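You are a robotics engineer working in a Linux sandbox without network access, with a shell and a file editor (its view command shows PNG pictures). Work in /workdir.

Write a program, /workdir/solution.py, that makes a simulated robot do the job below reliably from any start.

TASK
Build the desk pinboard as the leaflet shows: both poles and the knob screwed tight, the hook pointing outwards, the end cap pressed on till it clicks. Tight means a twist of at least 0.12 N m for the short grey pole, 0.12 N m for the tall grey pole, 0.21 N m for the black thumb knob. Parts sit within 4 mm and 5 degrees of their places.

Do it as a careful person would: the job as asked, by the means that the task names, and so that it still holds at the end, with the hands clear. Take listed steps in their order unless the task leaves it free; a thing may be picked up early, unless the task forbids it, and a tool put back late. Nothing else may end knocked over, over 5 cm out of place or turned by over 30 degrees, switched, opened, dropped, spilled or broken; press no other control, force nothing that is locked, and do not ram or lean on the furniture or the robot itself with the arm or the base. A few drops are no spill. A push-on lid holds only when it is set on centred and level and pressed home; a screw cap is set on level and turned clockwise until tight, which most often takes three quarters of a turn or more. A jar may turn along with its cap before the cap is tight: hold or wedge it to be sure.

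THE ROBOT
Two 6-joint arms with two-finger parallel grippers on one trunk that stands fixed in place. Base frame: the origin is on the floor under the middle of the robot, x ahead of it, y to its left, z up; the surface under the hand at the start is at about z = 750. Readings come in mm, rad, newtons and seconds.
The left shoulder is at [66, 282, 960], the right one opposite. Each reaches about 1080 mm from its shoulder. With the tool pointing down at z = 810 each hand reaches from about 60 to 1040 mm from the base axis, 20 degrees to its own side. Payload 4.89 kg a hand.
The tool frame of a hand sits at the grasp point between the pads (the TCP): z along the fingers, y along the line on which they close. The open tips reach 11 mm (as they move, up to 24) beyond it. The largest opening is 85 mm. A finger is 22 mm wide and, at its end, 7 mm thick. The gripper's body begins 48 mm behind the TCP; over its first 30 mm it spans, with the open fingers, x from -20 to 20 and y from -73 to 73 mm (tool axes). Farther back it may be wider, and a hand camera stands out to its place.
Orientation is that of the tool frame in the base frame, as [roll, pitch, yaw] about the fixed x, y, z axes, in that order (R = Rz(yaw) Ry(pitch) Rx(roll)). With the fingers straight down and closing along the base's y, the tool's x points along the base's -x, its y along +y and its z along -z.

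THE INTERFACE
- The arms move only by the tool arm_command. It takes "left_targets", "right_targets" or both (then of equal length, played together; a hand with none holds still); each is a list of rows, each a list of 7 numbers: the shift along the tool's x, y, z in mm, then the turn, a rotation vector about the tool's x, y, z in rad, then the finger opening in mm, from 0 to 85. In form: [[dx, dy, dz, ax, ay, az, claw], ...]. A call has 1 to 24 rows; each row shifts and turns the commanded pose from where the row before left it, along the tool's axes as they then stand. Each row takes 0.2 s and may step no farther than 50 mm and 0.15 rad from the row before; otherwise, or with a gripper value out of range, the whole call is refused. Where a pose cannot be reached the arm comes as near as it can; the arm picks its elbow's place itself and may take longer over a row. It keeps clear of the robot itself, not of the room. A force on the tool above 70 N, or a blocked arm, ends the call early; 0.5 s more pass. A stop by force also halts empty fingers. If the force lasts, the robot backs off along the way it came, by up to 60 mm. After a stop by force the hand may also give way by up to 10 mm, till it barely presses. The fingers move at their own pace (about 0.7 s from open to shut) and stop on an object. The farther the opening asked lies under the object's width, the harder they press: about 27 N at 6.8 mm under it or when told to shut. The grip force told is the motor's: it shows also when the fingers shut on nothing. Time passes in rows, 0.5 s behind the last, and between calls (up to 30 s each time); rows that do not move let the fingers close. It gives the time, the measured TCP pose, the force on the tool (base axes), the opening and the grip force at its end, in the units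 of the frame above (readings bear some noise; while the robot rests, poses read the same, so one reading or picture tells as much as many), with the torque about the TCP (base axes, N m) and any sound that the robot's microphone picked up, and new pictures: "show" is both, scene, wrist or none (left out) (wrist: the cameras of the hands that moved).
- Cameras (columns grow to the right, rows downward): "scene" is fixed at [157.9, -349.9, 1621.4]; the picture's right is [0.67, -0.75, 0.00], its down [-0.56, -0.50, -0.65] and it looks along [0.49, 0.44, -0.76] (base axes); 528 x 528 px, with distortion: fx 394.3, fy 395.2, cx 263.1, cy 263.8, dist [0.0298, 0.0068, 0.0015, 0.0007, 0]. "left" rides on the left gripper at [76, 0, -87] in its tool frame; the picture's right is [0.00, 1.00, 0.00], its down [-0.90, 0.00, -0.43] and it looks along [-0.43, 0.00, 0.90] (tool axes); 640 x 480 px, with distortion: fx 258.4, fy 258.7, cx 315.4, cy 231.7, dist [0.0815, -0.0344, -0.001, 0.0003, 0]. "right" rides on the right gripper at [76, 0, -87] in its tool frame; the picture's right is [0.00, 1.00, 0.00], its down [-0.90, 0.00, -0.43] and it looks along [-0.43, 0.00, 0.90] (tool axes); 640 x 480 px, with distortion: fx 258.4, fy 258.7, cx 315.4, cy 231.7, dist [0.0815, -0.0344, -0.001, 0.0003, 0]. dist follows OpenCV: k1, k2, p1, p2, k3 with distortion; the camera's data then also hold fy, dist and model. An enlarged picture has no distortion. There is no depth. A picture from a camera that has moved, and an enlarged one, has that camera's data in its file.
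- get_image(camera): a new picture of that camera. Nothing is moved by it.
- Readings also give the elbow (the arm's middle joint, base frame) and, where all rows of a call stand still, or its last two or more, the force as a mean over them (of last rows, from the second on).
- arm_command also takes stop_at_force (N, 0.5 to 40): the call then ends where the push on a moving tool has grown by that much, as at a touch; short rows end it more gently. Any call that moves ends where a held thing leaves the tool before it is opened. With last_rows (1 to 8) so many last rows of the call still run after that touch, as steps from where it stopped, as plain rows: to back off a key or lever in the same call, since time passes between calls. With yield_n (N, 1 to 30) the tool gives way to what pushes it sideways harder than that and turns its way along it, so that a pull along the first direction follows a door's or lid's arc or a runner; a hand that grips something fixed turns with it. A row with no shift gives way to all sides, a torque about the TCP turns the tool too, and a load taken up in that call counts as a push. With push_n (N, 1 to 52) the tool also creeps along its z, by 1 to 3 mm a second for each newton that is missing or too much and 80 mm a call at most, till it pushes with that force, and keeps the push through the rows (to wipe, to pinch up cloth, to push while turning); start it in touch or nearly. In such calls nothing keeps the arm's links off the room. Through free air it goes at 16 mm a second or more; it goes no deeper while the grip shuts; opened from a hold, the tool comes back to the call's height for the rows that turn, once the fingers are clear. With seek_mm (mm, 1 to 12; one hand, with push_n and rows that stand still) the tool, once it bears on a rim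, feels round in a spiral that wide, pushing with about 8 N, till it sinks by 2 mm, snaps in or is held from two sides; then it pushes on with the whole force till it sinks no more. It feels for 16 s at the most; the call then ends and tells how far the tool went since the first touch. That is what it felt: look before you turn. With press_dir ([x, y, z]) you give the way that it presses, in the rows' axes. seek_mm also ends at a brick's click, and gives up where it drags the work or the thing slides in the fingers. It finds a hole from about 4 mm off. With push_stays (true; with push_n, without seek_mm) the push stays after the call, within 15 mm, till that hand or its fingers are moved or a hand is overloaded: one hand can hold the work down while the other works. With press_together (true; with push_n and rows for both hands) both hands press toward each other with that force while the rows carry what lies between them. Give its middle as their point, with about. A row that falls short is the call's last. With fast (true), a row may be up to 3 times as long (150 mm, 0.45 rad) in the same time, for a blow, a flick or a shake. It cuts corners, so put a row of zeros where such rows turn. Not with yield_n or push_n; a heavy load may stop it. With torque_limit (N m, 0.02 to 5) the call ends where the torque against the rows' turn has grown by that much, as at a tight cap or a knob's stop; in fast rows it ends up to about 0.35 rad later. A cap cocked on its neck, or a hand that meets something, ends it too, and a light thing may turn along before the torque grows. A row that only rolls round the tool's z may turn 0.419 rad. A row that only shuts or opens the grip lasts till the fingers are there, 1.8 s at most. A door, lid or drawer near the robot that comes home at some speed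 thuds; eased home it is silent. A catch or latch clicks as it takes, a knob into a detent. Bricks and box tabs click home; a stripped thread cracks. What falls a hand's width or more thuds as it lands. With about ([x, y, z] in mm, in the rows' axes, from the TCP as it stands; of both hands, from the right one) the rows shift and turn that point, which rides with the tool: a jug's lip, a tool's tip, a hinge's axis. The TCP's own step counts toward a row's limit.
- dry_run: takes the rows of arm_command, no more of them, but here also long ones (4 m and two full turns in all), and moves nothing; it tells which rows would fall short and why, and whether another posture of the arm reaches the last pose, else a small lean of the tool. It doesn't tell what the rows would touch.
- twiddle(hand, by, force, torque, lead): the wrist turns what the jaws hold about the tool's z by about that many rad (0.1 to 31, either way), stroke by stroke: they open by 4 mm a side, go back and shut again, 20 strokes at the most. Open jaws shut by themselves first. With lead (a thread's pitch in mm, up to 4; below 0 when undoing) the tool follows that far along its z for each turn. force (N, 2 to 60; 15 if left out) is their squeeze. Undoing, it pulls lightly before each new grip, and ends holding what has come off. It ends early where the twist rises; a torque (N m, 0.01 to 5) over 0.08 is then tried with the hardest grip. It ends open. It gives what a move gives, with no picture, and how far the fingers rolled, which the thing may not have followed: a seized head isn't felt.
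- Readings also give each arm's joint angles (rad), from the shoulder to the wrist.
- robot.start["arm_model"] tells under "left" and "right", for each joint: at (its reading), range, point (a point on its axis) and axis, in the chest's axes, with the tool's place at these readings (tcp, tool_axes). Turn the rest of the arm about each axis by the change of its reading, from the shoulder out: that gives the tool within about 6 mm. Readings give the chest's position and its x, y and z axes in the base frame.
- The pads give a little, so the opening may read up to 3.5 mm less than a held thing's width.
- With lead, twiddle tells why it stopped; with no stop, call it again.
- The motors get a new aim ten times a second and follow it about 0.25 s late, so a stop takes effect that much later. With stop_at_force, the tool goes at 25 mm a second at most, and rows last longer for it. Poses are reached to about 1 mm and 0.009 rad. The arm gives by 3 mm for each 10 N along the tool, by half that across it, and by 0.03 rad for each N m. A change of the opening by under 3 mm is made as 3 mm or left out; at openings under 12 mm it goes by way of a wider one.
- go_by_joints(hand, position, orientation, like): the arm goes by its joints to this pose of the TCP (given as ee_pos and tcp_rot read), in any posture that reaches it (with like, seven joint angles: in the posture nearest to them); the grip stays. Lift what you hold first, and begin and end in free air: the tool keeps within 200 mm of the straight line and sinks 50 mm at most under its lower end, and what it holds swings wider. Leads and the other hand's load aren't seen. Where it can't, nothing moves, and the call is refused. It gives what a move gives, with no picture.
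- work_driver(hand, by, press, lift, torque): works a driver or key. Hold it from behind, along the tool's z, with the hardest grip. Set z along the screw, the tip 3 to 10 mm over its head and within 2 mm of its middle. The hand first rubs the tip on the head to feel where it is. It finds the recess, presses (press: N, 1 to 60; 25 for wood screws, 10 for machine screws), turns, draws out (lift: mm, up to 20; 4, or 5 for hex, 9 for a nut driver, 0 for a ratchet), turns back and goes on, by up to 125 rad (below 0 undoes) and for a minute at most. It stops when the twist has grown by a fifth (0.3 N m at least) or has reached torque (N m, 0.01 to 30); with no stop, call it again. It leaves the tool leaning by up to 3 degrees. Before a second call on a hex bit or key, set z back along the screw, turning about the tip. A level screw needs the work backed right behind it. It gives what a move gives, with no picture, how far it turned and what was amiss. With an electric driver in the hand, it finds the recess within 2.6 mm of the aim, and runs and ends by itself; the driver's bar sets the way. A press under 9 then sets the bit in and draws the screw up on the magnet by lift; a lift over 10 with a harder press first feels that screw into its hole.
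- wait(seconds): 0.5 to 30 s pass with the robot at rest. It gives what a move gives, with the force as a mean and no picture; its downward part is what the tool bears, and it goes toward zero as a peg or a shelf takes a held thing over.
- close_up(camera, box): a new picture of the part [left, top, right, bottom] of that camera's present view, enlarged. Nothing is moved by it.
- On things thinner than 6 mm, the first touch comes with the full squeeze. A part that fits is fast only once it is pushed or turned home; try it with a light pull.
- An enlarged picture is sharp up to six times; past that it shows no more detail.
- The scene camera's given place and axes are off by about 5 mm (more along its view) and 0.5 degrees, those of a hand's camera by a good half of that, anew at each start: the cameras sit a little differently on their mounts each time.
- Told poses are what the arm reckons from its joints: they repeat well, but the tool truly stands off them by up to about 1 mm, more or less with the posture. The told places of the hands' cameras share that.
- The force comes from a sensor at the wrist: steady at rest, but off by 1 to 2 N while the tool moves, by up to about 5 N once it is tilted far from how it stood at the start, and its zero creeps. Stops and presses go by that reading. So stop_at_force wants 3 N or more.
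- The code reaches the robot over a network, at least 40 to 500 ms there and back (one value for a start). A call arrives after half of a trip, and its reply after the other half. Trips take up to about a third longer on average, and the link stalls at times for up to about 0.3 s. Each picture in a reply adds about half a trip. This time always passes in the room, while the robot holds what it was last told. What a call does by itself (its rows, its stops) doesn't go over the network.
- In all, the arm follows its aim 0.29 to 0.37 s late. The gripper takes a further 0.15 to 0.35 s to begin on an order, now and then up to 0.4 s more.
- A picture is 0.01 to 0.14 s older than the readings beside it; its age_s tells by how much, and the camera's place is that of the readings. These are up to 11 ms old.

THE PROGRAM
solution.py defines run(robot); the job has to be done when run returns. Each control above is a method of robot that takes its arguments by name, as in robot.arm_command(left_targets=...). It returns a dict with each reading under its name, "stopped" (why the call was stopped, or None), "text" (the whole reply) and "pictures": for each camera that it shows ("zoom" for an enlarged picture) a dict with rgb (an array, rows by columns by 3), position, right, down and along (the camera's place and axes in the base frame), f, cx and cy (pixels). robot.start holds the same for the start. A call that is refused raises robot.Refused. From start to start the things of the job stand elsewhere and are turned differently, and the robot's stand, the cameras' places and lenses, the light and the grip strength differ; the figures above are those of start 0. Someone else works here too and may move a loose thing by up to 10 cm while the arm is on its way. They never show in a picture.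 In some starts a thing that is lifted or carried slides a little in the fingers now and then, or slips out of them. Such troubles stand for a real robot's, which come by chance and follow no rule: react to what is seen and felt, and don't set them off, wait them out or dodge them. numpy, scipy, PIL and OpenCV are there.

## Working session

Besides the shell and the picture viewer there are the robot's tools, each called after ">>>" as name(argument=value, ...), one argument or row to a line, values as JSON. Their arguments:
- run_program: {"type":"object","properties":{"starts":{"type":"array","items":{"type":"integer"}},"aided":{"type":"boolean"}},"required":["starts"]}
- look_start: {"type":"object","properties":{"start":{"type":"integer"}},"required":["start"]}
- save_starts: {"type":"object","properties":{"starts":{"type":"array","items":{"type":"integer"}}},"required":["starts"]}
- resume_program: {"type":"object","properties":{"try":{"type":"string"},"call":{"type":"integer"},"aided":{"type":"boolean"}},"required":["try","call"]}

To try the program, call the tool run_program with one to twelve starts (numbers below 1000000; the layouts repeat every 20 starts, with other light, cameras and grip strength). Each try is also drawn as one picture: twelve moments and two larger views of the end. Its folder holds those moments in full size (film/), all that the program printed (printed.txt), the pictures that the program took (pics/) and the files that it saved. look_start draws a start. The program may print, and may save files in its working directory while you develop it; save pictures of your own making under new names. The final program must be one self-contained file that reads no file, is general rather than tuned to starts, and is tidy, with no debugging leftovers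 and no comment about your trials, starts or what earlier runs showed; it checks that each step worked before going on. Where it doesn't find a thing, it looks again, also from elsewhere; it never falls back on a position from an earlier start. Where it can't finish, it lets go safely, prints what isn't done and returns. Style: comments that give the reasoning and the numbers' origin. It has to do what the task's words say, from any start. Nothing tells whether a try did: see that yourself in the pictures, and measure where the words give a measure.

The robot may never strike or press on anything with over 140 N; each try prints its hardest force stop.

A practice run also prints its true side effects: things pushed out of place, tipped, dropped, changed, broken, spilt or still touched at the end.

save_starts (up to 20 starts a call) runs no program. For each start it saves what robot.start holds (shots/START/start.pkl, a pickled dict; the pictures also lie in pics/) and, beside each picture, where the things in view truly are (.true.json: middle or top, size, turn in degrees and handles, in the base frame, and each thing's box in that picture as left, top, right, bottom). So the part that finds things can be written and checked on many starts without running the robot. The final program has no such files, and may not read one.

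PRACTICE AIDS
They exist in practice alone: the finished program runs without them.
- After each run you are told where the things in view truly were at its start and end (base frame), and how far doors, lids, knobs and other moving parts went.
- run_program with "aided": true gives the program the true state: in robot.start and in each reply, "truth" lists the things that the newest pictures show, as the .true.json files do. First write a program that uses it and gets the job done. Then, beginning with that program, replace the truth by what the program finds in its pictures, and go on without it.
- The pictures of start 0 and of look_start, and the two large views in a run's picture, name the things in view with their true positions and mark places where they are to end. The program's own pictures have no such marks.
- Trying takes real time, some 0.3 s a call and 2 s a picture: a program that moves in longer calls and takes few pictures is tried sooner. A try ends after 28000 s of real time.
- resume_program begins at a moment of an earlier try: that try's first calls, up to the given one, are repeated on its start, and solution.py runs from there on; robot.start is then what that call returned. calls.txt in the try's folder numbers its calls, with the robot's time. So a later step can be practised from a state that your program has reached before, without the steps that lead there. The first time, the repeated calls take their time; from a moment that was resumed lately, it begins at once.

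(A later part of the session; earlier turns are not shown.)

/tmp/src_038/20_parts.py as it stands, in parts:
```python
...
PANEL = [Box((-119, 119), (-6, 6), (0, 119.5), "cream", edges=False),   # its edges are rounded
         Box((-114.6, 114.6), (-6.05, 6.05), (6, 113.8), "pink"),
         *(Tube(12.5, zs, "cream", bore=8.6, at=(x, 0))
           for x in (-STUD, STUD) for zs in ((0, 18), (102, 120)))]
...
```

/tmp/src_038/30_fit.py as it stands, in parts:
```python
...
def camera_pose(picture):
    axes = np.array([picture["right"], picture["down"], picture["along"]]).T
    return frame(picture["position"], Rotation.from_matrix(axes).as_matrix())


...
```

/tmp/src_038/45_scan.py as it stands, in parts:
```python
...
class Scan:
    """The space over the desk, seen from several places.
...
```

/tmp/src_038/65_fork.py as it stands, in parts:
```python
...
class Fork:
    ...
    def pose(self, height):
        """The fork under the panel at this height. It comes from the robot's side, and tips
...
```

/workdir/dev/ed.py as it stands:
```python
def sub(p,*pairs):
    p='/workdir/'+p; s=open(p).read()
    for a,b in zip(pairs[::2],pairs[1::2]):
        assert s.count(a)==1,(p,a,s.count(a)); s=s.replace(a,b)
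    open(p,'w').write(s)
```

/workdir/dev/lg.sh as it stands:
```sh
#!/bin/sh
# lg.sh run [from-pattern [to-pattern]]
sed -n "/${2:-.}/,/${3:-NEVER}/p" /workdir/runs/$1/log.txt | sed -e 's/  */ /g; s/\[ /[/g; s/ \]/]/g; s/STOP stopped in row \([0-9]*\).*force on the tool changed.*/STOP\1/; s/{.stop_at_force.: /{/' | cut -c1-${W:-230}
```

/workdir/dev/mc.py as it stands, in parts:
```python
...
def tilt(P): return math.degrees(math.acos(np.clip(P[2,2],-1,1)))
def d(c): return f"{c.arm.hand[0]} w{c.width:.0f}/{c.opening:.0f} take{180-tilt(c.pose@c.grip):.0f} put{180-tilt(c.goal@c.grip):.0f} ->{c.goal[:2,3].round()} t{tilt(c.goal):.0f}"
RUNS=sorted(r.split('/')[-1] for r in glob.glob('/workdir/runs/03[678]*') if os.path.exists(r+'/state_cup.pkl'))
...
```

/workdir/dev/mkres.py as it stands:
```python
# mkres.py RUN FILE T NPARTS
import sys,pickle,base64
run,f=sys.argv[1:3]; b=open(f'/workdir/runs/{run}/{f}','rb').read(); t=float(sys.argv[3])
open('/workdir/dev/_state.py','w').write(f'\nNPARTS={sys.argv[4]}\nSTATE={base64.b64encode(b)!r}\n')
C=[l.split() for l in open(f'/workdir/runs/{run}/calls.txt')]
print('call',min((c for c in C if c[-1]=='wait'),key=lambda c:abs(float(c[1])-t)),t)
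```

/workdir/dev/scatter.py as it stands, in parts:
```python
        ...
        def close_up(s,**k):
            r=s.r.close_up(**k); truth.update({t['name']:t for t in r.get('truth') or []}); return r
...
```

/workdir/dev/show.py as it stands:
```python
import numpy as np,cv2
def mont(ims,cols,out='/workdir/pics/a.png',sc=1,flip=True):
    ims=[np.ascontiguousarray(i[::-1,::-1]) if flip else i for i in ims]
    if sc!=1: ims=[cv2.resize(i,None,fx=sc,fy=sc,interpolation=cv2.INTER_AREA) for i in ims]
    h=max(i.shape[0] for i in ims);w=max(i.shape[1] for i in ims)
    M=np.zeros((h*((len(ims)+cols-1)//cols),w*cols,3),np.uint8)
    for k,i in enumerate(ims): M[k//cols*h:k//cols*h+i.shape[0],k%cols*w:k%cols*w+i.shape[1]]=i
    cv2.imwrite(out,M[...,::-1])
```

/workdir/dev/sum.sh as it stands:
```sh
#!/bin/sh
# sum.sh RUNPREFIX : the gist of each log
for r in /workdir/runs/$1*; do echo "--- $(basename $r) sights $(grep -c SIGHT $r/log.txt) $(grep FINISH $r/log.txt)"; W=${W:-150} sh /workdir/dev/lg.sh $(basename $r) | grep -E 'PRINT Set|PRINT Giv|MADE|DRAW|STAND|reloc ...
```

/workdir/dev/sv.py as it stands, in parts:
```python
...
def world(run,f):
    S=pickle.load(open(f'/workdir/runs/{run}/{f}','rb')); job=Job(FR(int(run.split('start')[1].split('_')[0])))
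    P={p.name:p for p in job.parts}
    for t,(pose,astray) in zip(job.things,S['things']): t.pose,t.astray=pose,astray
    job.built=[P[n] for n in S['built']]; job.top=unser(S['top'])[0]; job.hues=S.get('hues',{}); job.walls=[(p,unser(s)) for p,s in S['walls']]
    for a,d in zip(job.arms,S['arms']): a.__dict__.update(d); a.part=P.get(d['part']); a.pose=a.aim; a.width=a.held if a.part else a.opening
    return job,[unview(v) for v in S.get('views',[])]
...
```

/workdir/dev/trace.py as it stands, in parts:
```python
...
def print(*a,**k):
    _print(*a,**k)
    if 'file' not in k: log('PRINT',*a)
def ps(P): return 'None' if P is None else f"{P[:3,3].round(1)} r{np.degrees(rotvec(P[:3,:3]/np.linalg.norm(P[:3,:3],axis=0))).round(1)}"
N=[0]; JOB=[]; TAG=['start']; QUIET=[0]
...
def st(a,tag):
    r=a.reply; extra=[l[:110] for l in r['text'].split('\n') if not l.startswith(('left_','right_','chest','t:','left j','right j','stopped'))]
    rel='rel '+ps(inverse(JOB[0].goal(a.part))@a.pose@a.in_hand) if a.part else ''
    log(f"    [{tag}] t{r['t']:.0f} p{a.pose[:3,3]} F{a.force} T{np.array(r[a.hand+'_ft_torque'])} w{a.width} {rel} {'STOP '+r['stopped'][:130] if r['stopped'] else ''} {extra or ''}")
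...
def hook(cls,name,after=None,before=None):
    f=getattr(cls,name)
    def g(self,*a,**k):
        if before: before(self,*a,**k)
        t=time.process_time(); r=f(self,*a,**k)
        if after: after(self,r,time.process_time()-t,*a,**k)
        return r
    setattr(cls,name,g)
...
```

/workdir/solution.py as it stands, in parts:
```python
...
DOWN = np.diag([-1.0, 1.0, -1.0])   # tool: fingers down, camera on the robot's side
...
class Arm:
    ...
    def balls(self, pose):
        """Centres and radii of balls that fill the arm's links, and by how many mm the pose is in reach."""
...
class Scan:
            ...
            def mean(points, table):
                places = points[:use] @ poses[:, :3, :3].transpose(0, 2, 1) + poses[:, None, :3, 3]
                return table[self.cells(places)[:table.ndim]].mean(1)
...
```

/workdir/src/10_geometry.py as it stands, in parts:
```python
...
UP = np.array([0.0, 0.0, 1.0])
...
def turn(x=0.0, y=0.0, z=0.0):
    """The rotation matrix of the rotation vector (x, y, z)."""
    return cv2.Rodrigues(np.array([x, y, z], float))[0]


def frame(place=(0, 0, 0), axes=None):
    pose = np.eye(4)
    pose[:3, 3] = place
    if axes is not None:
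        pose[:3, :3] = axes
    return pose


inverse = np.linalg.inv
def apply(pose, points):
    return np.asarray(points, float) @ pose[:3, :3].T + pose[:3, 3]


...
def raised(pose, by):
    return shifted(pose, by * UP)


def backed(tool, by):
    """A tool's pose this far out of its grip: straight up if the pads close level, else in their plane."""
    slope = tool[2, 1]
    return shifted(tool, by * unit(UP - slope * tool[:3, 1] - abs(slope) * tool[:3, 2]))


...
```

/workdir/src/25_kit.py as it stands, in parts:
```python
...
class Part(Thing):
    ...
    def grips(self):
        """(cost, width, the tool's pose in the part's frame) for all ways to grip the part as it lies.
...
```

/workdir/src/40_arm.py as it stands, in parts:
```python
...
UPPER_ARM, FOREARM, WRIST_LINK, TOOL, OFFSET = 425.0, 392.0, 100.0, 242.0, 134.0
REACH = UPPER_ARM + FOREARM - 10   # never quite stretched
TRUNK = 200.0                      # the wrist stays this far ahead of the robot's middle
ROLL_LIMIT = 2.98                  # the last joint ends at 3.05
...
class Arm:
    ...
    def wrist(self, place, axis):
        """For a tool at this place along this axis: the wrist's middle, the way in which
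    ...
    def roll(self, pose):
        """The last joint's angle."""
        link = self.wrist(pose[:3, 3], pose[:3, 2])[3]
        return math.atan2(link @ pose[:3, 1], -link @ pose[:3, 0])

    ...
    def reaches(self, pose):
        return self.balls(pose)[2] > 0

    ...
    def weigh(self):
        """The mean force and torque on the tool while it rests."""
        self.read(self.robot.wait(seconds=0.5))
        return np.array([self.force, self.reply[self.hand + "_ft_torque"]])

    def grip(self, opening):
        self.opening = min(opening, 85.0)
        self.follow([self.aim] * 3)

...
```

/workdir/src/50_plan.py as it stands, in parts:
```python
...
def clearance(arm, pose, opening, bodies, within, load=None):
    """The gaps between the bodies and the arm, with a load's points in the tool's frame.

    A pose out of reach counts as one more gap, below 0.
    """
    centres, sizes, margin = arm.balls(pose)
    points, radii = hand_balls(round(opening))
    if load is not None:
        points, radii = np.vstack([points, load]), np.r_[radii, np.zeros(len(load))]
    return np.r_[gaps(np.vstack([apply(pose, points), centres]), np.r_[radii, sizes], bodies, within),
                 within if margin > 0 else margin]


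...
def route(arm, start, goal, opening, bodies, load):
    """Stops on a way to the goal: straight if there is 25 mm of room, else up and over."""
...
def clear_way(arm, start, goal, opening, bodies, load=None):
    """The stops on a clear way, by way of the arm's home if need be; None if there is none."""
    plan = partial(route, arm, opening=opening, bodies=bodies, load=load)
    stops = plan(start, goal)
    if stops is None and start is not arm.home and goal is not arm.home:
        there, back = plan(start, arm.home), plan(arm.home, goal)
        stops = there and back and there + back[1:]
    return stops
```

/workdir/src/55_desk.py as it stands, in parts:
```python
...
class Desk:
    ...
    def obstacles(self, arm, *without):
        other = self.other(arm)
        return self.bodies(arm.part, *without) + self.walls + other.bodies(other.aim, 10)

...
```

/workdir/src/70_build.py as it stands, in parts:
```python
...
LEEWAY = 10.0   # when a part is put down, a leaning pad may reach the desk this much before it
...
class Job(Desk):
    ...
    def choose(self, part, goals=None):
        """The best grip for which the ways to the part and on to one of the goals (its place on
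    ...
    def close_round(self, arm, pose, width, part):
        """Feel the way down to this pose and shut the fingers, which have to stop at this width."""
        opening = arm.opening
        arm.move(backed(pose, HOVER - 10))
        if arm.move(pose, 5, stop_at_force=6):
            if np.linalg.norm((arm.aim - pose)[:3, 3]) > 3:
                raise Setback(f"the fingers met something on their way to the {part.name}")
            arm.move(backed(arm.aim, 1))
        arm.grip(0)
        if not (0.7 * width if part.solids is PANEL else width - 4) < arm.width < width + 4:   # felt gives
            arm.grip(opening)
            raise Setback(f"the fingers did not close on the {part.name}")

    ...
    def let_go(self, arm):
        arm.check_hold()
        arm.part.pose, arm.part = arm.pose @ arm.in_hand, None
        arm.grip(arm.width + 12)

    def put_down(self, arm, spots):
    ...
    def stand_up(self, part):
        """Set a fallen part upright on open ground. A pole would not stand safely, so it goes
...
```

```bash
cd /workdir && W=190 sh dev/lg.sh 042_start129 "===== panel" | head -50; echo; W=190 sh dev/lg.sh 042_start134 "===== panel" | head -32; sh dev/sum.sh 042_start12[7] ; sh dev/sum.sh 042_start13[03]
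```

```text
===== panel t758
 choose panel: left w12 grip [0. 0. 112.] lean 0 roll -1.35 at [817. 330. 756.] (2.1s)
 fit v96 panel_loose_part sup 0.90 n58 shift [0.2 0.9 0.2] r[0.1 -0.1 0.1]
 [shut] t773 p[817.5 330.6 869.5] F[0.5 -0.2 -0.2] T[0.16 0.05 -0.01] w9.2 
 DROP panel at row 15
 DROPPED at [705. 236. 1134.]
 [left n8 {} miss0.9] t780 p[705.5 236. 1134.3] F[1. 0.3 -0.1] T[-0.05 0.14 -0.02] w14.0 rel [-190.6 27.4 253.] r[0.3 -0.4 117.3] ['heard: thud']
PRINT Setback: the panel has slipped out of its grip
 w [-190.25 27.25 253.] F[0.9 0.3 -0.2] T[-0.03 0.12 -0.02]
SURVEY v97 10s missing: ['panel', 'hook'] tall pole [684.4 -89.7 768.7] r[0. -0.1 -88.5]
 lookouts left [-228. -0. 132.] [91. 91. 233.] (0.9s)
 fit v106 panel_make_out_part sup 0.75 n455 shift [0. -0. 0.] r[0. -0. 0.]
 MADE panel lead [750. 252. 791.] t90 -> [751. 253. 787.] t89 sup 0.75 ev 161 rival 161 mouth sunk False (2s)
EXAMINED panel True [690.8 254.9 785.8] r[-66.4 70.3 -69.4] astray True
===== panel t851
STAND UP panel stand107
 choose panel: left w18 grip [135. -12. 111.] lean 90 roll 1.73 at [811. 252. 788.] (2.0s)
 fit v108 panel_loose_part sup 0.85 n205 shift [-0.5 -1. -0.5] r[-0.9 1.2 -0.1]
 [shut] t871 p[702.7 388.2 800.3] F[1.1 0. 0.5] T[0.01 0.12 0.02] w13.2 
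 [left n24 {} miss1.5] t915 p[399.5 368.6 1200.] F[0.5 -1.1 0.1] T[0.19 0. 0.01] w24.8 ['heard: thud']
put down [528. 126. 760.] r[0. 0. 100.]
 lookouts left [-184. 49. 184.] [161. 161. 132.] (1.0s)
 fit v109 panel_make_out_part sup 0.20 n520 shift [-0. -0. 0.] r[0. -0. -0.]
 MADE panel lead [528. 126. 811.] t0 -> [547. 128. 808.] t95 sup 0.20 ev -106 rival -99 mouth sunk False (3s)
EXAMINED panel False None astray True
PRINT Setback: the panel is not where it was put down
SURVEY v111 7s missing: ['panel'] tall pole [684.3 -89.9 768.7] r[0. -0.1 -88.6]
 lookouts left [-49. 184. 184.] [-161. -161. 132.] (0.9s)
 fit v120 panel_make_out_part sup 0.78 n452 shift [0. 0. 0.] r[-0. -0. 0.]
 MADE panel lead [515. 179. 765.] t88 -> [516. 179. 764.] t89 sup 0.78 ev 174 rival 178 mouth sunk False (2s)
EXAMINED panel True [573.6 162.3 763.2] r[60.6 -80.5 -81.5] astray True
===== panel t994
STAND UP panel stand121
 choose panel: left w18 grip [145. 18. 111.] lean 90 roll 0.82 at [574. 162. 763.] (1.2s)
 fit v122 panel_loose_part sup 0.92 n345 shift [-0.9 -1.2 -1.3] r[0.1 -0.1 0.1]
 [shut] t1016 p[425.7 52.3 780.1] F[1.6 0.3 -1.4] T[0.05 0.28 0.14] w13.2 
PRINT Setback: the left arm did not get there: no way is clear
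PRINT Setback: the left arm did not get there: no way is clear
PRINT Setback: the left arm did not get there: no way is clear
PRINT Setback: the left arm did not get there: no way is clear
PRINT Giving up, as it failed six times. Not done: panel, spacer, hook, end cap, shelf, knob, cup
FINISH t1062 cpu216

===== panel t915
 choose panel: left w12 grip [0. 0. 112.] lean 0 roll 1.53 at [811. 327. 756.] (2.1s)
 fit v126 panel_loose_part sup 0.87 n35 shift [-0. -0.2 -0.] r[0. -0.2 0.1]
 [shut] t931 p[811.2 326.1 868.] F[0.2 0.2 1.4] T[0.05 0.02 0.02] w8.7 
 DROP panel at row 11
 DROPPED at [811. 327. 1109.]
 [left n8 {} miss1.1] t937 p[810. 326.8 1108.8] F[-0.3 0.7 1.] T[-0.08 -0.06 0.] w13.3 rel [-325.5 110.2 228.8] r[0.4 -0. 10.3] ['heard: thud']
PRINT Setback: the panel has slipped out of its grip
 w [-325.51 110.37 228.87] F[-0.4 0.2 0.9] T[-0.01 -0.07 0.]
SURVEY v127 11s missing: ['panel'] ledge [673.3 10.7 764.] r[0. -0.1 -95.1]
 lookouts left [-228. 0. 132.] [91. -91. 233.] (1.0s)
 fit v136 panel_make_out_part sup 0.82 n503 shift [0. 0. -0.] r[-0. 0. -0.]
 MADE panel lead [750. 327. 767.] t88 -> [750. 321. 781.] t81 sup 0.82 ev 214 rival 230 mouth sunk False (3s)
EXAMINED panel True [690.8 315.1 771.6] r[-65.2 58.4 -68.6] astray True
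===== panel t1023
STAND UP panel stand137
 choose panel: left w18 grip [133. -14. 111.] lean 90 roll 1.39 at [691. 315. 772.] (2.0s)
 fit v138 panel_loose_part sup 0.89 n377 shift [0.5 -0.8 -1.] r[0.1 0.8 -0.2]
 [shut] t1052 p[811.8 193.5 800.3] F[-0.6 0.4 1.3] T[-0.18 -0.02 0.05] w11.9 
PRINT Setback: the fingers did not close on the panel
 [left n16 {} miss3.5] t1068 p[402.2 368.6 1202.4] F[-0.1 1. 0.3] T[-0.09 -0.03 0.] w40.9 
SURVEY v139 7s missing: ['panel'] ledge [673.3 10.9 764.] r[0. -0.1 -95.1]
 lookouts left [-228. 0. 132.] [91. -91. 233.] (1.0s)
 fit v148 panel_make_out_part sup 0.84 n487 shift [-0. -0.1 -0.] r[0.1 -0. 0.]
 MADE panel lead [750. 321. 780.] t82 -> [752. 322. 777.] t77 sup 0.84 ev 213 rival 214 mouth sunk False (2s)
EXAMINED panel True [694. 315.2 762.9] r[56.7 63.4 80.] astray True
===== panel t1137
STAND UP panel stand149
 choose panel: left w18 grip [129. 20. 111.] lean 90 roll 1.52 at [694. 315. 763.] (0.8s)
 fit v150 panel_loose_part sup 0.89 n243 shift [-0. -0.6 -0.1] r[-0.1 -0.4 0.1]
 [shut] t1162 p[782.1 455.1 808.5] F[-1.1 -0.5 1.7] T[0.04 0. -0.09] w11.9 
PRINT Setback: the fingers did not close on the panel
--- 042_start127 sights 18 FINISH t2213 cpu382
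 DROP ledge at row 8
 DROPPED at [744. 55. 863.]
PRINT Setback: the ledge has slipped out of its grip
 MADE ledge lead [641. 128. 760.] t0 -> [640. 128. 761.] t1 sup 0.78 ev 267 rival 50 mouth sunk False (2s)
 DROP panel at row 13
 DROPPED at [859. 352. 1109.]
PRINT Setback: the panel has slipped out of its grip
 MADE panel lead [849. 350. 816.] t0 -> [851. 351. 810.] t0 sup 0.89 ev 216 rival 217 mouth sunk False (2s)
PRINT Setback: the hook has slipped out of its grip
 MADE hook lead [1000. -498. 866.] t97 -> [980. -526. 868.] t165 sup 0.29 ev -2 rival -5 mouth sunk False (4s)
 MADE hook lead [744. 289. 764.] t92 -> [746. 277. 762.] t91 sup 0.81 ev 152 rival 58 mouth sunk False (5s)
STAND UP hook stand204
relocate hook 18 False 17s
 MADE hook lead [740. 366. 763.] t90 -> [740. 366. 761.] t90 sup 0.72 ev 112 rival 68 mouth sunk False (4s)
relocate hook 6 True 10s
 MADE hook lead [740. 366. 761.] t0 -> [738. 370. 761.] t0 sup 0.81 ev 141 rival 78 mouth sunk False (4s)
relocate hook 18 True 8s
FULLTEXT it fell short
PRINT Giving up, as the hook does not sit at its place. Not done: hook
--- 042_start130 sights 23 FINISH t2039 cpu357
PRINT Setback: the ledge has slipped out of its grip
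 MADE ledge lead [526. -13. 760.] t0 -> [527. -13. 759.] t1 sup 0.84 ev 380 rival 202 mouth sunk False (3s)
 DROP panel at row 13
 DROPPED at [772. 334. 1110.]
PRINT Setback: the panel has slipped out of its grip
 MADE panel lead [772. 333. 816.] t0 -> [773. 334. 816.] t0 sup 0.76 ev 175 rival 174 mouth sunk False (2s)
FULLTEXT it fell short
 DROP shelf at row 14
 DROPPED at [540. 369. 1030.]
PRINT Setback: the shelf has slipped out of its grip
 MADE shelf lead [534. 367. 762.] t0 -> [534. 367. 762.] t0 sup 0.90 ev 277 rival 180 mouth sunk False (4s)
--- 042_start133 sights 14 FINISH t2013 cpu299
 DROP panel at row 5
 DROPPED at [860. 410. 923.]
PRINT Setback: the panel has slipped out of its grip
 MADE panel lead [860. 410. 816.] t0 -> [860. 410. 816.] t0 sup 0.88 ev 174 rival 172 mouth sunk False (2s)
PRINT Setback: the spacer is no longer where it was
 MADE spacer lead [760. -372. 773.] t0 -> [761. -371. 773.] t180 sup 0.98 ev 182 rival 181 mouth sunk False (3s)
FULLTEXT it fell short
 DROP shelf at row 18
 DROPPED at [709. 202. 1054.]
PRINT Setback: the shelf has slipped out of its grip
 MADE shelf lead [757. 460. 762.] t0 -> [758. 460. 762.] t0 sup 0.92 ev 276 rival 179 mouth sunk False (3s)
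```

```bash
cd /workdir && PYTHONPATH=dev python - <<'E'
from ed import sub
sub('src/50_plan.py','''    A pose out of reach counts as one more gap, below 0.
''','''    A pose out of reach counts as one more gap, below 0. A way may go 5 mm beyond the reach
    that is asked of a goal, so that a goal at its limit can also be left again.
''','within if margin > 0 else margin]','within if margin > -5 else margin]')
sub('src/70_build.py','0.7 * width if part.solids is PANEL','0.6 * width if part.solids is PANEL')
E
cat > dev/x.py <<'E'

def peek(job,tag):
    r=job.robot.get_image(camera='scene')['pictures']['scene']; a=next((a for a in job.arms if a.part),job.arms[0])
    P=camera_pose(r); q=apply(inverse(P),a.pose[:3,3]); u,v=r['f']*q[:2]/q[2]+[r['cx'],r['cy']]
    u,v=np.clip([u,v],110,418)
    z=job.robot.close_up(camera='scene',box=[int(u-110),int(v-110),int(u+110),int(v+110)])['pictures']['zoom']
    N[0]+=1; cv2.imwrite(f'v{N[0]:03d}_{tag}.jpg',z['rgb'][...,::-1]); a.weigh(); st(a,tag)
hook(Job,'take',lambda s,r,dt,*a:peek(s,'peek_taken'))
hook(Job,'bring',lambda s,r,dt,*a:peek(s,'peek_brought'))
hook(Job,'let_go',lambda s,r,dt,*a:peek(s,'peek_open'),lambda s,a:peek(s,'peek_down'))
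hook(Desk,'withdraw',lambda s,r,dt,a:sys._getframe(2).f_code.co_name=='put_down' and peek(s,'peek_out'))
def b_rec(s): raise KeyboardInterrupt
_persist=Job.persist
Job.persist=lambda s,step,*a:step(*a)
E
python dev/mkres.py 042_start129 stand107.pkl 851 1; ./build.sh dev/trace.py dev/res.py dev/_state.py dev/x.py
```

```text
call ['294', '850.9', 's', 'wait'] 851.0
```

>>> resume_program(
  try="042_start129",
  call=294,
)

```text
start 129: the program ran to its end; ended at 1148 s after 151 calls; force stops 0; side effects: none; picture: runs/043_start129/film.png
truly, at the start (base frame, mm): pinboard base middle [659.0, 45.0, 765.0], turned -89.0 degrees; pen ledge middle [517.0, 31.0, 760.0], turned -90.0 degrees; pink felt panel middle [817.0, 330.0, 816.0], turned -99.0 degrees; headset hook middle [713.0, 322.0, 761.0], turned -106.0 degrees; purple spacer middle [688.0, -183.0, 772.0], turned 112.0 degrees; small maple shelf middle [556.0, 386.0, 761.0], turned 83.0 degrees; teal pen cup middle [628.0, 499.0, 781.0], turned 46.0 degrees; short grey pole middle [701.0, -290.0, 828.0], turned -93.0 degrees; tall grey pole middle [698.0, -354.0, 857.0], turned -93.0 degrees; cream end cap middle [488.0, -193.0, 760.0], turned 104.0 degrees; black thumb knob middle [501.0, -397.0, 760.0], turned 160.0 degrees; pole block middle [700.0, -322.0, 768.0], turned -93.0 degrees; pinboard leaflet middle [843.0, -152.0, 895.0], turned -91.0 degrees; board wiper middle [560.0, -485.0, 760.0], turned 4.0 degrees; yellow card pack middle [700.0, -485.0, 760.0], turned -6.0 degrees; brown kit box lid flap middle [640.0, -582.0, 751.0], turned to 0.0 degrees (shut 90.0, open 0.0)
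truly, at the end (base frame, mm): pinboard base middle [659.0, 45.0, 765.0], turned -89.0 degrees; pen ledge middle [657.0, 45.0, 774.0], turned -89.0 degrees; pink felt panel middle [682.0, 46.0, 828.0], turned -89.0 degrees; headset hook middle [713.0, 322.0, 761.0], turned -106.0 degrees; purple spacer middle [688.0, -183.0, 772.0], turned 112.0 degrees; small maple shelf middle [556.0, 386.0, 761.0], turned 83.0 degrees; teal pen cup middle [628.0, 499.0, 781.0], turned 46.0 degrees; short grey pole middle [679.0, 180.0, 840.0], turned -105.0 degrees; tall grey pole middle [685.0, -90.0, 869.0], turned -86.0 degrees; cream end cap middle [488.0, -193.0, 760.0], turned 104.0 degrees; black thumb knob middle [501.0, -397.0, 760.0], turned 160.0 degrees
truly, parts that move: brown kit box lid flap turns from 90 (shut) to 0 (open) degrees: 0 at the start, 0 to 0 on the way, 0 at the end
DONE
```

```bash
cd /workdir && W=200 sh dev/lg.sh 043_start129 | grep -v lookouts | head -40; ls runs/043_start129 | grep peek; cat dev/m.py
```

```text
SURVEY v1 6s missing: ['panel'] tall pole [684.4 -89.7 768.7] r[0. -0.1 -88.5]
===== panel t893
STAND UP panel stand009
 choose panel: left w18 grip [135. -12. 111.] lean 90 roll 1.73 at [811. 252. 788.] (1.6s)
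 fit v10 panel_loose_part sup 0.85 n208 shift [-0.5 -1. -0.5] r[-0.9 1.2 -0.1]
 [shut] t914 p[702.9 388.2 801.2] F[1.5 0.2 -0.1] T[-0.02 0.25 0.08] w13.2 
 w [-201.43 134.71 182.82] F[0.2 -0.3 -2.1] T[0.27 0.11 0.01]
 [peek_taken] t933 p[703. 387.6 965.8] F[0.2 -0.3 -2.1] T[0.27 0.11 0.01] w12.7 rel [-201.4 134.7 182.8] r[-2.1 -125.3 125.3] 
 w [-84.96 -151.26 46.09] F[0.9 1.9 3.8] T[0.2 -0.73 0.31]
 [peek_brought] t940 p[516.5 261. 925.5] F[0.9 1.9 3.8] T[0.2 -0.73 0.31] w12.7 rel [-85. -151.3 46.1] r[-0.2 0.1 -171.4] 
 w [-85.44 -150.55 -21.61] F[1.5 2. 3.] T[0.21 -0.62 0.31]
 [peek_down] t949 p[517.2 261.5 857.8] F[1.5 2. 3.] T[0.21 -0.62 0.31] w12.7 rel [-85.4 -150.5 -21.6] r[-0.2 0.1 -171.4] 
 [peek_open] t952 p[517.2 261.5 857.8] F[0.8 1.7 4.4] T[-0.04 -0.59 0.29] w24.8 
 [peek_out] t958 p[561.7 267.9 857.7] F[1.3 1.7 4.4] T[-0.05 -0.58 0.28] w24.8 
put down [528. 126. 760.] r[0. 0. 100.]
 fit v16 panel_make_out_part sup 0.84 n544 shift [-0. 0. -0.] r[-0. 0. -0.]
 MADE panel lead [528. 127. 810.] t0 -> [525. 129. 811.] t0 sup 0.84 ev 238 rival 238 mouth sunk False (2s)
EXAMINED panel True [524.9 128.8 751.3] r[0.1 0.1 -81.3] astray True
relocate panel 18 True 11s
 choose panel: left w12 grip [0. 0. 112.] lean 0 roll 1.10 at [525. 129. 751.] (1.8s)
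 fit v18 panel_loose_part sup 0.79 n64 shift [-0.3 -0.6 -0.1] r[0.2 0.3 0.]
 [shut] t991 p[524.5 127.8 863.3] F[0.9 -0.4 0.1] T[-0.23 0.12 -0.02] w9.2 
 w [-87.42 -155.87 13.6] F[0.8 -0.4 -2.2] T[0.06 0.07 0.]
 [peek_taken] t996 p[524.2 128. 893.7] F[0.8 -0.4 -2.2] T[0.06 0.07 0.] w9.2 rel [-87.4 -155.9 13.6] r[-0.3 0.5 7.2] 
 w [0.03 -0.25 212.09] F[1.1 -0.1 -1.2] T[0. 0.14 0.01]
 [peek_brought] t1002 p[681.7 45.4 1092.2] F[1.1 -0.1 -1.2] T[0. 0.14 0.01] w9.2 rel [0. -0.3 212.1] r[-0.1 0.1 -0.] 
 fit v21 panel_rough_board sup 0.75 n864 shift [0.6 0.5 -0.3] r[0. 0.1 -0.]
 fit v21 panel_exact_board sup 0.75 n677 shift [-0.3 0. 0.] r[-0. 0. -0.]
 fit v23 panel_rough_board sup 0.81 n1809 shift [1.2 -1.8 1.3] r[0. -0.2 -0.1]
 fit v23 panel_exact_board sup 0.75 n1115 shift [-0. -0. 0.] r[-0. 0. 0.]
 guesses 0.81/486/z-2 0.81/486/z-2 0.45/62/z-6
 fit v25 panel_sight_part sup 0.81 n1199 shift [0.2 0.4 -12.5] r[0.2 -0.5 0.1]
 SIGHT panel [0.8 -0.3 210.6] r[-0.3 -0.4 -0.1]
 fit v29 panel_rough_board sup 0.82 n1811 shift [1.1 -1.7 1.1] r[0. -0.2 -0.1]
 fit v29 panel_exact_board sup 0.74 n1117 shift [-0.1 0.1 -0.1] r[-0. 0. 0.]
 fit v31 panel_rough_board sup 0.76 n852 shift [0.9 0.4 -0.5] r[0. 0.1 0.]
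 fit v31 panel_exact_board sup 0.75 n679 shift [-0.4 0. 0.] r[-0. 0. -0.]
 guesses 0.81/492/z0 0.81/492/z0 0.25/-195/z-19
 fit v33 panel_sight_part sup 0.81 n1200 shift [0.4 -0.3 -14.2] r[-0.1 0. -0.]
 SIGHT panel [0.1 0.1 212.1] r[-0.1 0.1 -0.1]
v011_peek_taken.jpg
v012_peek_brought.jpg
v013_peek_down.jpg
v014_peek_open.jpg
v015_peek_out.jpg
v019_peek_taken.jpg
v020_peek_brought.jpg
import sys,glob,cv2
sys.path.insert(0,'/workdir/dev')
from show import mont
run=sys.argv[1]; cols=int(sys.argv[2]); sc=float(sys.argv[3])
fs=[f for p in sys.argv[4:] for f in sorted(glob.glob(f'/workdir/runs/{run}/v{p}*.jpg' if not p.isdigit() else f'/workdir/runs/{run}/v{int(p):03d}*.jpg'))]
ims=[]
for f in fs:
    im=cv2.imread(f)[...,::-1].copy(); cv2.putText(im,f.split('/')[-1][:-4],(5,20),0,0.7,(255,255,0),2); ims.append(im)
mont(ims,cols,sc=sc,flip=False)
```

```bash
cd /workdir && python dev/m.py 043_start129 3 0.75 11 12 13 14 15 19
```

```text
(no output)
```

View /workdir/pics/a.png

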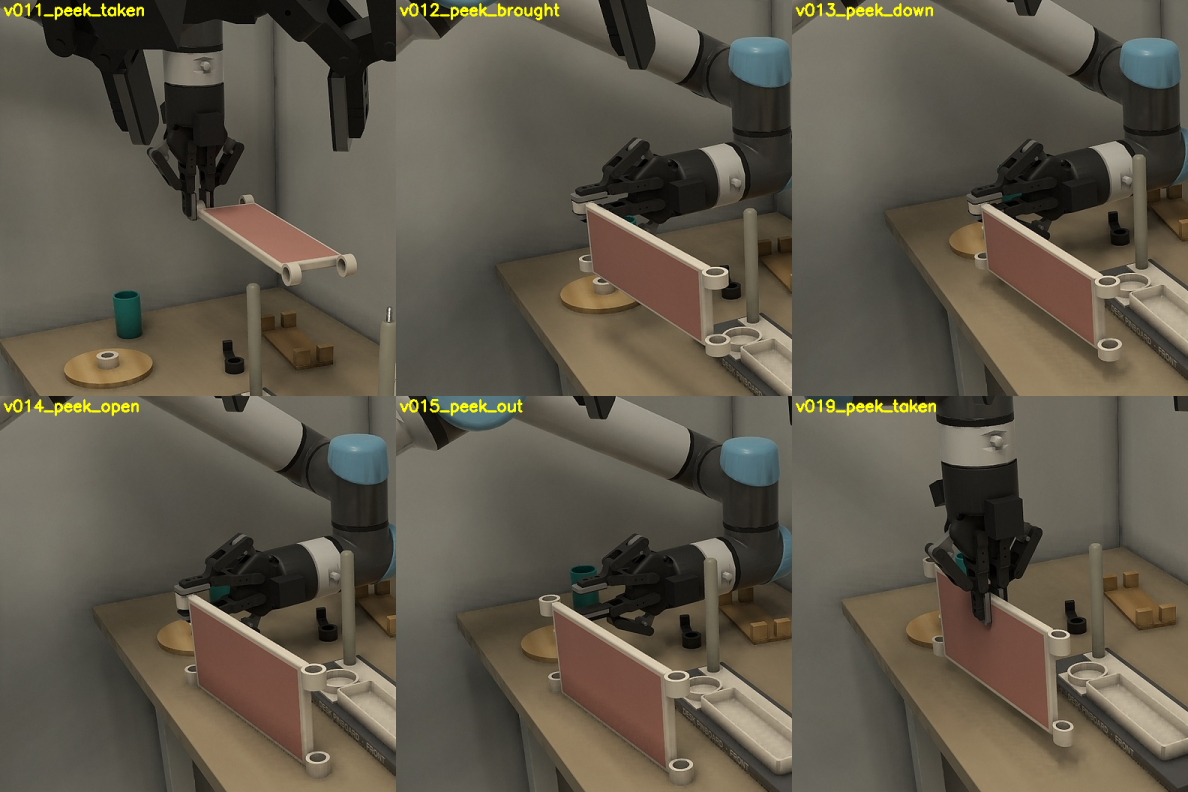

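```bash
cd /workdir && PYTHONPATH=dev python - <<'E'
from ed import sub
sub('src/70_build.py','''        arm.part.pose, arm.part = arm.pose @ arm.in_hand, None
        arm.grip(arm.width + 12)
''','''        part, arm.part = arm.part, None
        part.pose = arm.pose @ arm.in_hand
        arm.grip(arm.width + (20 if part.solids is PANEL else 12))   # felt springs back
''')
E
./build.sh; cd dev; cat > t25.py <<'E'
from mc import *
run='042_start129'
job,V=world(run,'survey111.pkl'); S=Scan(V,job.top,job.hues)
job,_=world(run,'stand121.pkl'); job.surveyor.scan=S; p=job.parts[3]; L,R=job.arms
for a in job.arms: a.aim=a.pose=a.home; a.opening=a.width=85.
C=[]
def take(part,goals): c=job.choose(part,goals); C.append(c); return c
def put_down(c,goals): p.pose=raised(c.goal,-LEEWAY)
job.take,job.put_down=take,put_down; job.surveyor.examine=lambda *a:True
job.stand_up(p); c=C[0]; print(d(c)); P=p.pose@c.grip; B=job.obstacles(L)
pickle.dump((P,p.pose),open('/tmp/p129.pkl','wb'))
def margins(pose):
    middle, ahead, left, link = L.wrist(pose[:3, 3], pose[:3, 2]); bend=middle-WRIST_LINK*link
    out, up = (bend - L.root) @ ahead, (bend - L.root) @ UP; span=math.hypot(out,up)
    return np.array([span-250,REACH-span,bend[0]-TRUNK,middle[0]-TRUNK,100*(ROLL_LIMIT-abs(L.roll(pose))),100*(.9-abs(pose[:3,2]@left))]).round()
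for k in range(6):
    print(ps(P),margins(P),clearance(L,P,25,B,40.).min(), clear_way(L,P,L.home,25,B) is not None); P=backed(P,15)
E
python t25.py
```

```text
r w18/40 take40 put90 ->[ 536. -114.] t0
[ 530.5  -257.89  861.  ] r[  38.01 -104.   -104.  ] [ 808. -251.  487.  487.  141.   85.] -251.0504205461143 True
[ 540.17 -269.35  861.  ] r[  38.01 -104.   -104.  ] [ 823. -266.  496.  496.  141.   85.] -266.12900783986606 True
[ 549.84 -280.82  861.  ] r[  38.01 -104.   -104.  ] [ 838. -281.  506.  506.  141.   85.] -281.20542294042116 True
[ 559.52 -292.28  861.  ] r[  38.01 -104.   -104.  ] [ 853. -296.  516.  516.  141.   85.] -296.27975489741834 True
[ 569.19 -303.75  861.  ] r[  38.01 -104.   -104.  ] [ 868. -311.  525.  525.  141.   85.] -311.35208794729465 True
[ 578.86 -315.21  861.  ] r[  38.01 -104.   -104.  ] [ 883. -326.  535.  535.  141.   85.] -326.4225018348802 True
```

```bash
cd /workdir/dev; cat > t25.py <<'E'
from mc import *
run='042_start129'
job,_=world(run,'stand121.pkl'); p=job.parts[3]; L,R=job.arms
for a in job.arms: a.aim=a.pose=a.home; a.opening=a.width=85.
G=[g for _,w,g in p.grips() if np.linalg.norm(g[:3,3]-[145,18,111])<1.5]; print(len(G))
def margins(pose):
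    middle, ahead, left, link = L.wrist(pose[:3, 3], pose[:3, 2]); bend=middle-WRIST_LINK*link
    out, up = (bend - L.root) @ ahead, (bend - L.root) @ UP; span=math.hypot(out,up)
    return np.array([span-250,REACH-span,bend[0]-TRUNK,middle[0]-TRUNK,100*(ROLL_LIMIT-abs(L.roll(pose))),100*(.9-abs(pose[:3,2]@left))]).round()
for g in G:
  for yaw in (120,-60,130,-50):
    p.pose=frame((580,-178,750),turn(z=math.radians(yaw))); P=p.pose@g; B=job.obstacles(L)
    if not L.reaches(P): continue
    print(yaw)
    for k in range(6):
        print(ps(P),margins(P),clearance(L,P,25,B,40.).min(), clear_way(L,P,L.home,25,B) is not None); P=backed(P,15) if k<4 else raised(P,15)
E
python t25.py; tail -22 ../runs/042_start129/calls.txt
```

```text
2
120
[492.  -61.5 861. ] r[77.54 54.45 54.45] [222. 335.  64.  64. 141.  47.] -0.14709744976642014 False
[477.89 -56.4  861.  ] r[77.54 54.45 54.45] [212. 345.  50.  50. 141.  45.] 3.0 False
[463.78 -51.31 861.  ] r[77.54 54.45 54.45] [202. 355.  36.  36. 141.  44.] 12.848175383159466 False
[449.67 -46.22 861.  ] r[77.54 54.45 54.45] [192. 365.  22.  22. 141.  42.] 27.575200507183993 False
[435.57 -41.13 861.  ] r[77.54 54.45 54.45] [183. 374.   8.   8. 141.  41.] 40.0 False
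[435.57 -41.13 876.  ] r[77.54 54.45 54.45] [176. 381.   8.   8. 141.  41.] 40.0 False
130
[473.11 -78.55 861.  ] r[73.66 61.97 61.97] [261. 296.  35.  35. 141.  21.] 2.4399999999998863 False
[458.33 -75.98 861.  ] r[73.66 61.97 61.97] [254. 303.  20.  20. 141.  20.] 2.9999999999998863 False
[443.55 -73.42 861.  ] r[73.66 61.97 61.97] [247. 310.   5.   5. 141.  18.] 12.848175383159553 False
[428.77 -70.85 861.  ] r[73.66 61.97 61.97] [241. 316. -10. -10. 141.  16.] -9.664254752626192 False
[413.99 -68.29 861.  ] r[73.66 61.97 61.97] [235. 322. -24. -24. 141.  15.] -24.44325729469537 False
[413.99 -68.29 876.  ] r[73.66 61.97 61.97] [229. 328. -24. -24. 141.  15.] -24.44325729469537 False
120
[492.  -61.5 861. ] r[-58.72  83.63 -83.63] [222. 335.  64.  64. 141.  47.] -0.14709744976642014 False
[477.89 -56.4  861.  ] r[-58.72  83.63 -83.63] [212. 345.  50.  50. 141.  45.] 3.0 False
[463.78 -51.31 861.  ] r[-58.72  83.63 -83.63] [202. 355.  36.  36. 141.  44.] 12.848175383159466 False
[449.67 -46.22 861.  ] r[-58.72  83.63 -83.63] [192. 365.  22.  22. 141.  42.] 27.575200507183993 False
[435.57 -41.13 861.  ] r[-58.72  83.63 -83.63] [183. 374.   8.   8. 141.  41.] 40.0 False
[435.57 -41.13 876.  ] r[-58.72  83.63 -83.63] [176. 381.   8.   8. 141.  41.] 40.0 False
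130
[473.11 -78.55 861.  ] r[-64.34  76.47 -76.47] [261. 296.  35.  35. 141.  21.] 2.4399999999998863 False
[458.33 -75.98 861.  ] r[-64.34  76.47 -76.47] [254. 303.  20.  20. 141.  20.] 2.9999999999998863 False
[443.55 -73.42 861.  ] r[-64.34  76.47 -76.47] [247. 310.   5.   5. 141.  18.] 12.848175383159553 False
[428.77 -70.85 861.  ] r[-64.34  76.47 -76.47] [241. 316. -10. -10. 141.  16.] -9.664254752626192 False
[413.99 -68.29 861.  ] r[-64.34  76.47 -76.47] [235. 322. -24. -24. 141.  15.] -24.44325729469537 False
[413.99 -68.29 876.  ] r[-64.34  76.47 -76.47] [229. 328. -24. -24. 141.  15.] -24.44325729469537 False
354 1009.5 s arm_command
355 1009.6 s close_up
356 1011.0 s arm_command
357 1013.7 s arm_command
358 1015.7 s arm_command
359 1017.4 s arm_command
360 1019.0 s arm_command
361 1025.6 s arm_command
362 1031.2 s arm_command
363 1032.7 s arm_command
364 1038.3 s arm_command
365 1040.0 s arm_command
366 1041.7 s arm_command
367 1043.5 s arm_command
368 1045.2 s arm_command
369 1047.0 s arm_command
370 1050.0 s wait
371 1051.1 s wait
372 1055.9 s wait
373 1057.0 s wait
374 1061.7 s wait
375 1062.8 s wait
```

View /workdir/runs/042_start129/film.png

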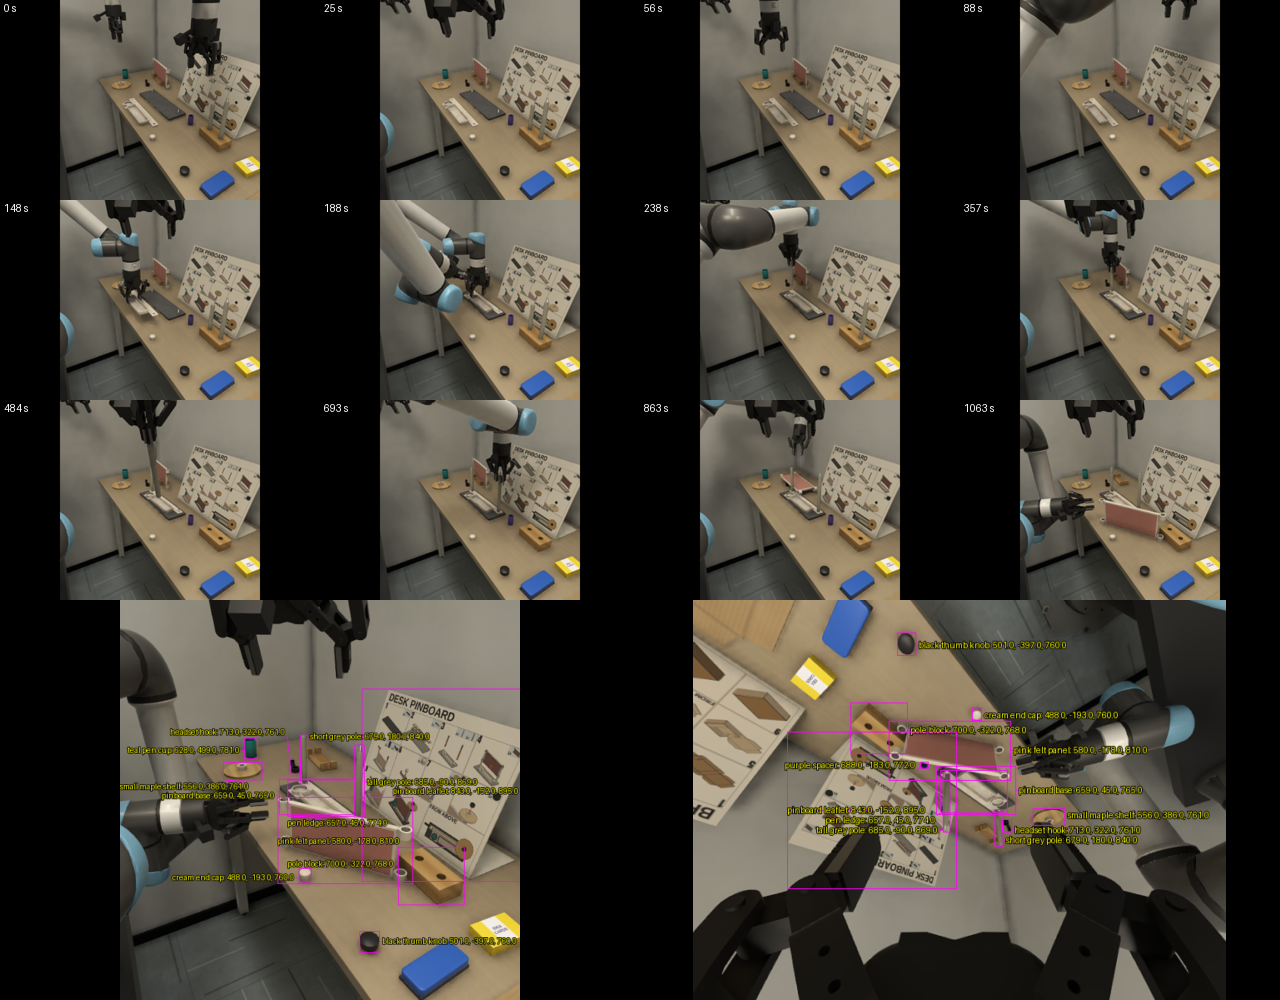

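```bash
cd /workdir && PYTHONPATH=dev python - <<'E'
from ed import sub
sub('src/50_plan.py','''    """The stops on a clear way, by way of the arm's home if need be; None if there is none."""
    plan = partial(route, arm, opening=opening, bodies=bodies, load=load)
    stops = plan(start, goal)
    if stops is None and start is not arm.home and goal is not arm.home:
        there, back = plan(start, arm.home), plan(arm.home, goal)
        stops = there and back and there + back[1:]
    return stops
''','''    """The stops on a clear way; None if there is none. Detours lead by way of the arm's home,
    or of a pose high over the desk, where the wrist is well away from the trunk."""
    plan = partial(route, arm, opening=opening, bodies=bodies, load=load)
    stops = plan(start, goal)
    for via in [arm.home] + [frame((600, y * arm.side, 1220), DOWN) for y in (300, 0)]:
        if stops is None and via is not start and via is not goal:
            there = plan(start, via)
            back = there and plan(via, goal)
            stops = back and there + back[1:]
    return stops
''')
E
./build.sh; cd dev; python t25.py | cut -c1-200 | awk '{print $NF}' | tr '\n' ' '; cat > t26.py <<'E'
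# from random clear poses: is there a way home, and from home?
from mc import *
import solution
rng=np.random.default_rng(int(sys.argv[1])); n=0; T=time.time(); res=[]
while time.time()-T<240:
    run=RUNS[rng.integers(len(RUNS))]; job,_=world(run,'state_'+('tallpole','panel','knob')[rng.integers(3)]+'.pkl')
    for a in job.arms: a.aim=a.pose=a.home; a.opening=a.width=85.
    a=job.arms[rng.integers(2)]; B=job.obstacles(a)
    for _ in range(200):
        P=frame(rng.uniform((350,-500,830),(950,600,1100)),turn(z=rng.uniform(-3.1,3.1))@turn(y=rng.uniform(0,1.6))@DOWN@turn(z=rng.uniform(-3.1,3.1)))
        if a.reaches(P) and clearance(a,P,85,B,40.).min()>20: break
    else: continue
    direct=route(a,P,a.home,85,B,None) is not None; out=direct or clear_way(a,P,a.home,85,B) is not None
    res.append((direct,out))
    if not out: print(run,a.hand,ps(P),'slant',round(180-tilt(P)),'margin',round(a.balls(P)[2]),'in',clear_way(a,a.home,P,85,B) is not None,flush=True)
print(len(res),np.mean(res,0))
E
python t26.py 1
```

```text
2 120 False False True True True True 130 False False True True True True 120 False False True True True True 130 False False True True True True 038_start122 right [ 469.51  512.94 1089.61] r[-68.24  83.56 -12.33] slant 72 margin 3 in False
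038_start123 right [551.39 448.74 928.22] r[-126.83   66.    -40.08] slant 44 margin 14 in False
1705 [0.99 1.  ]
```

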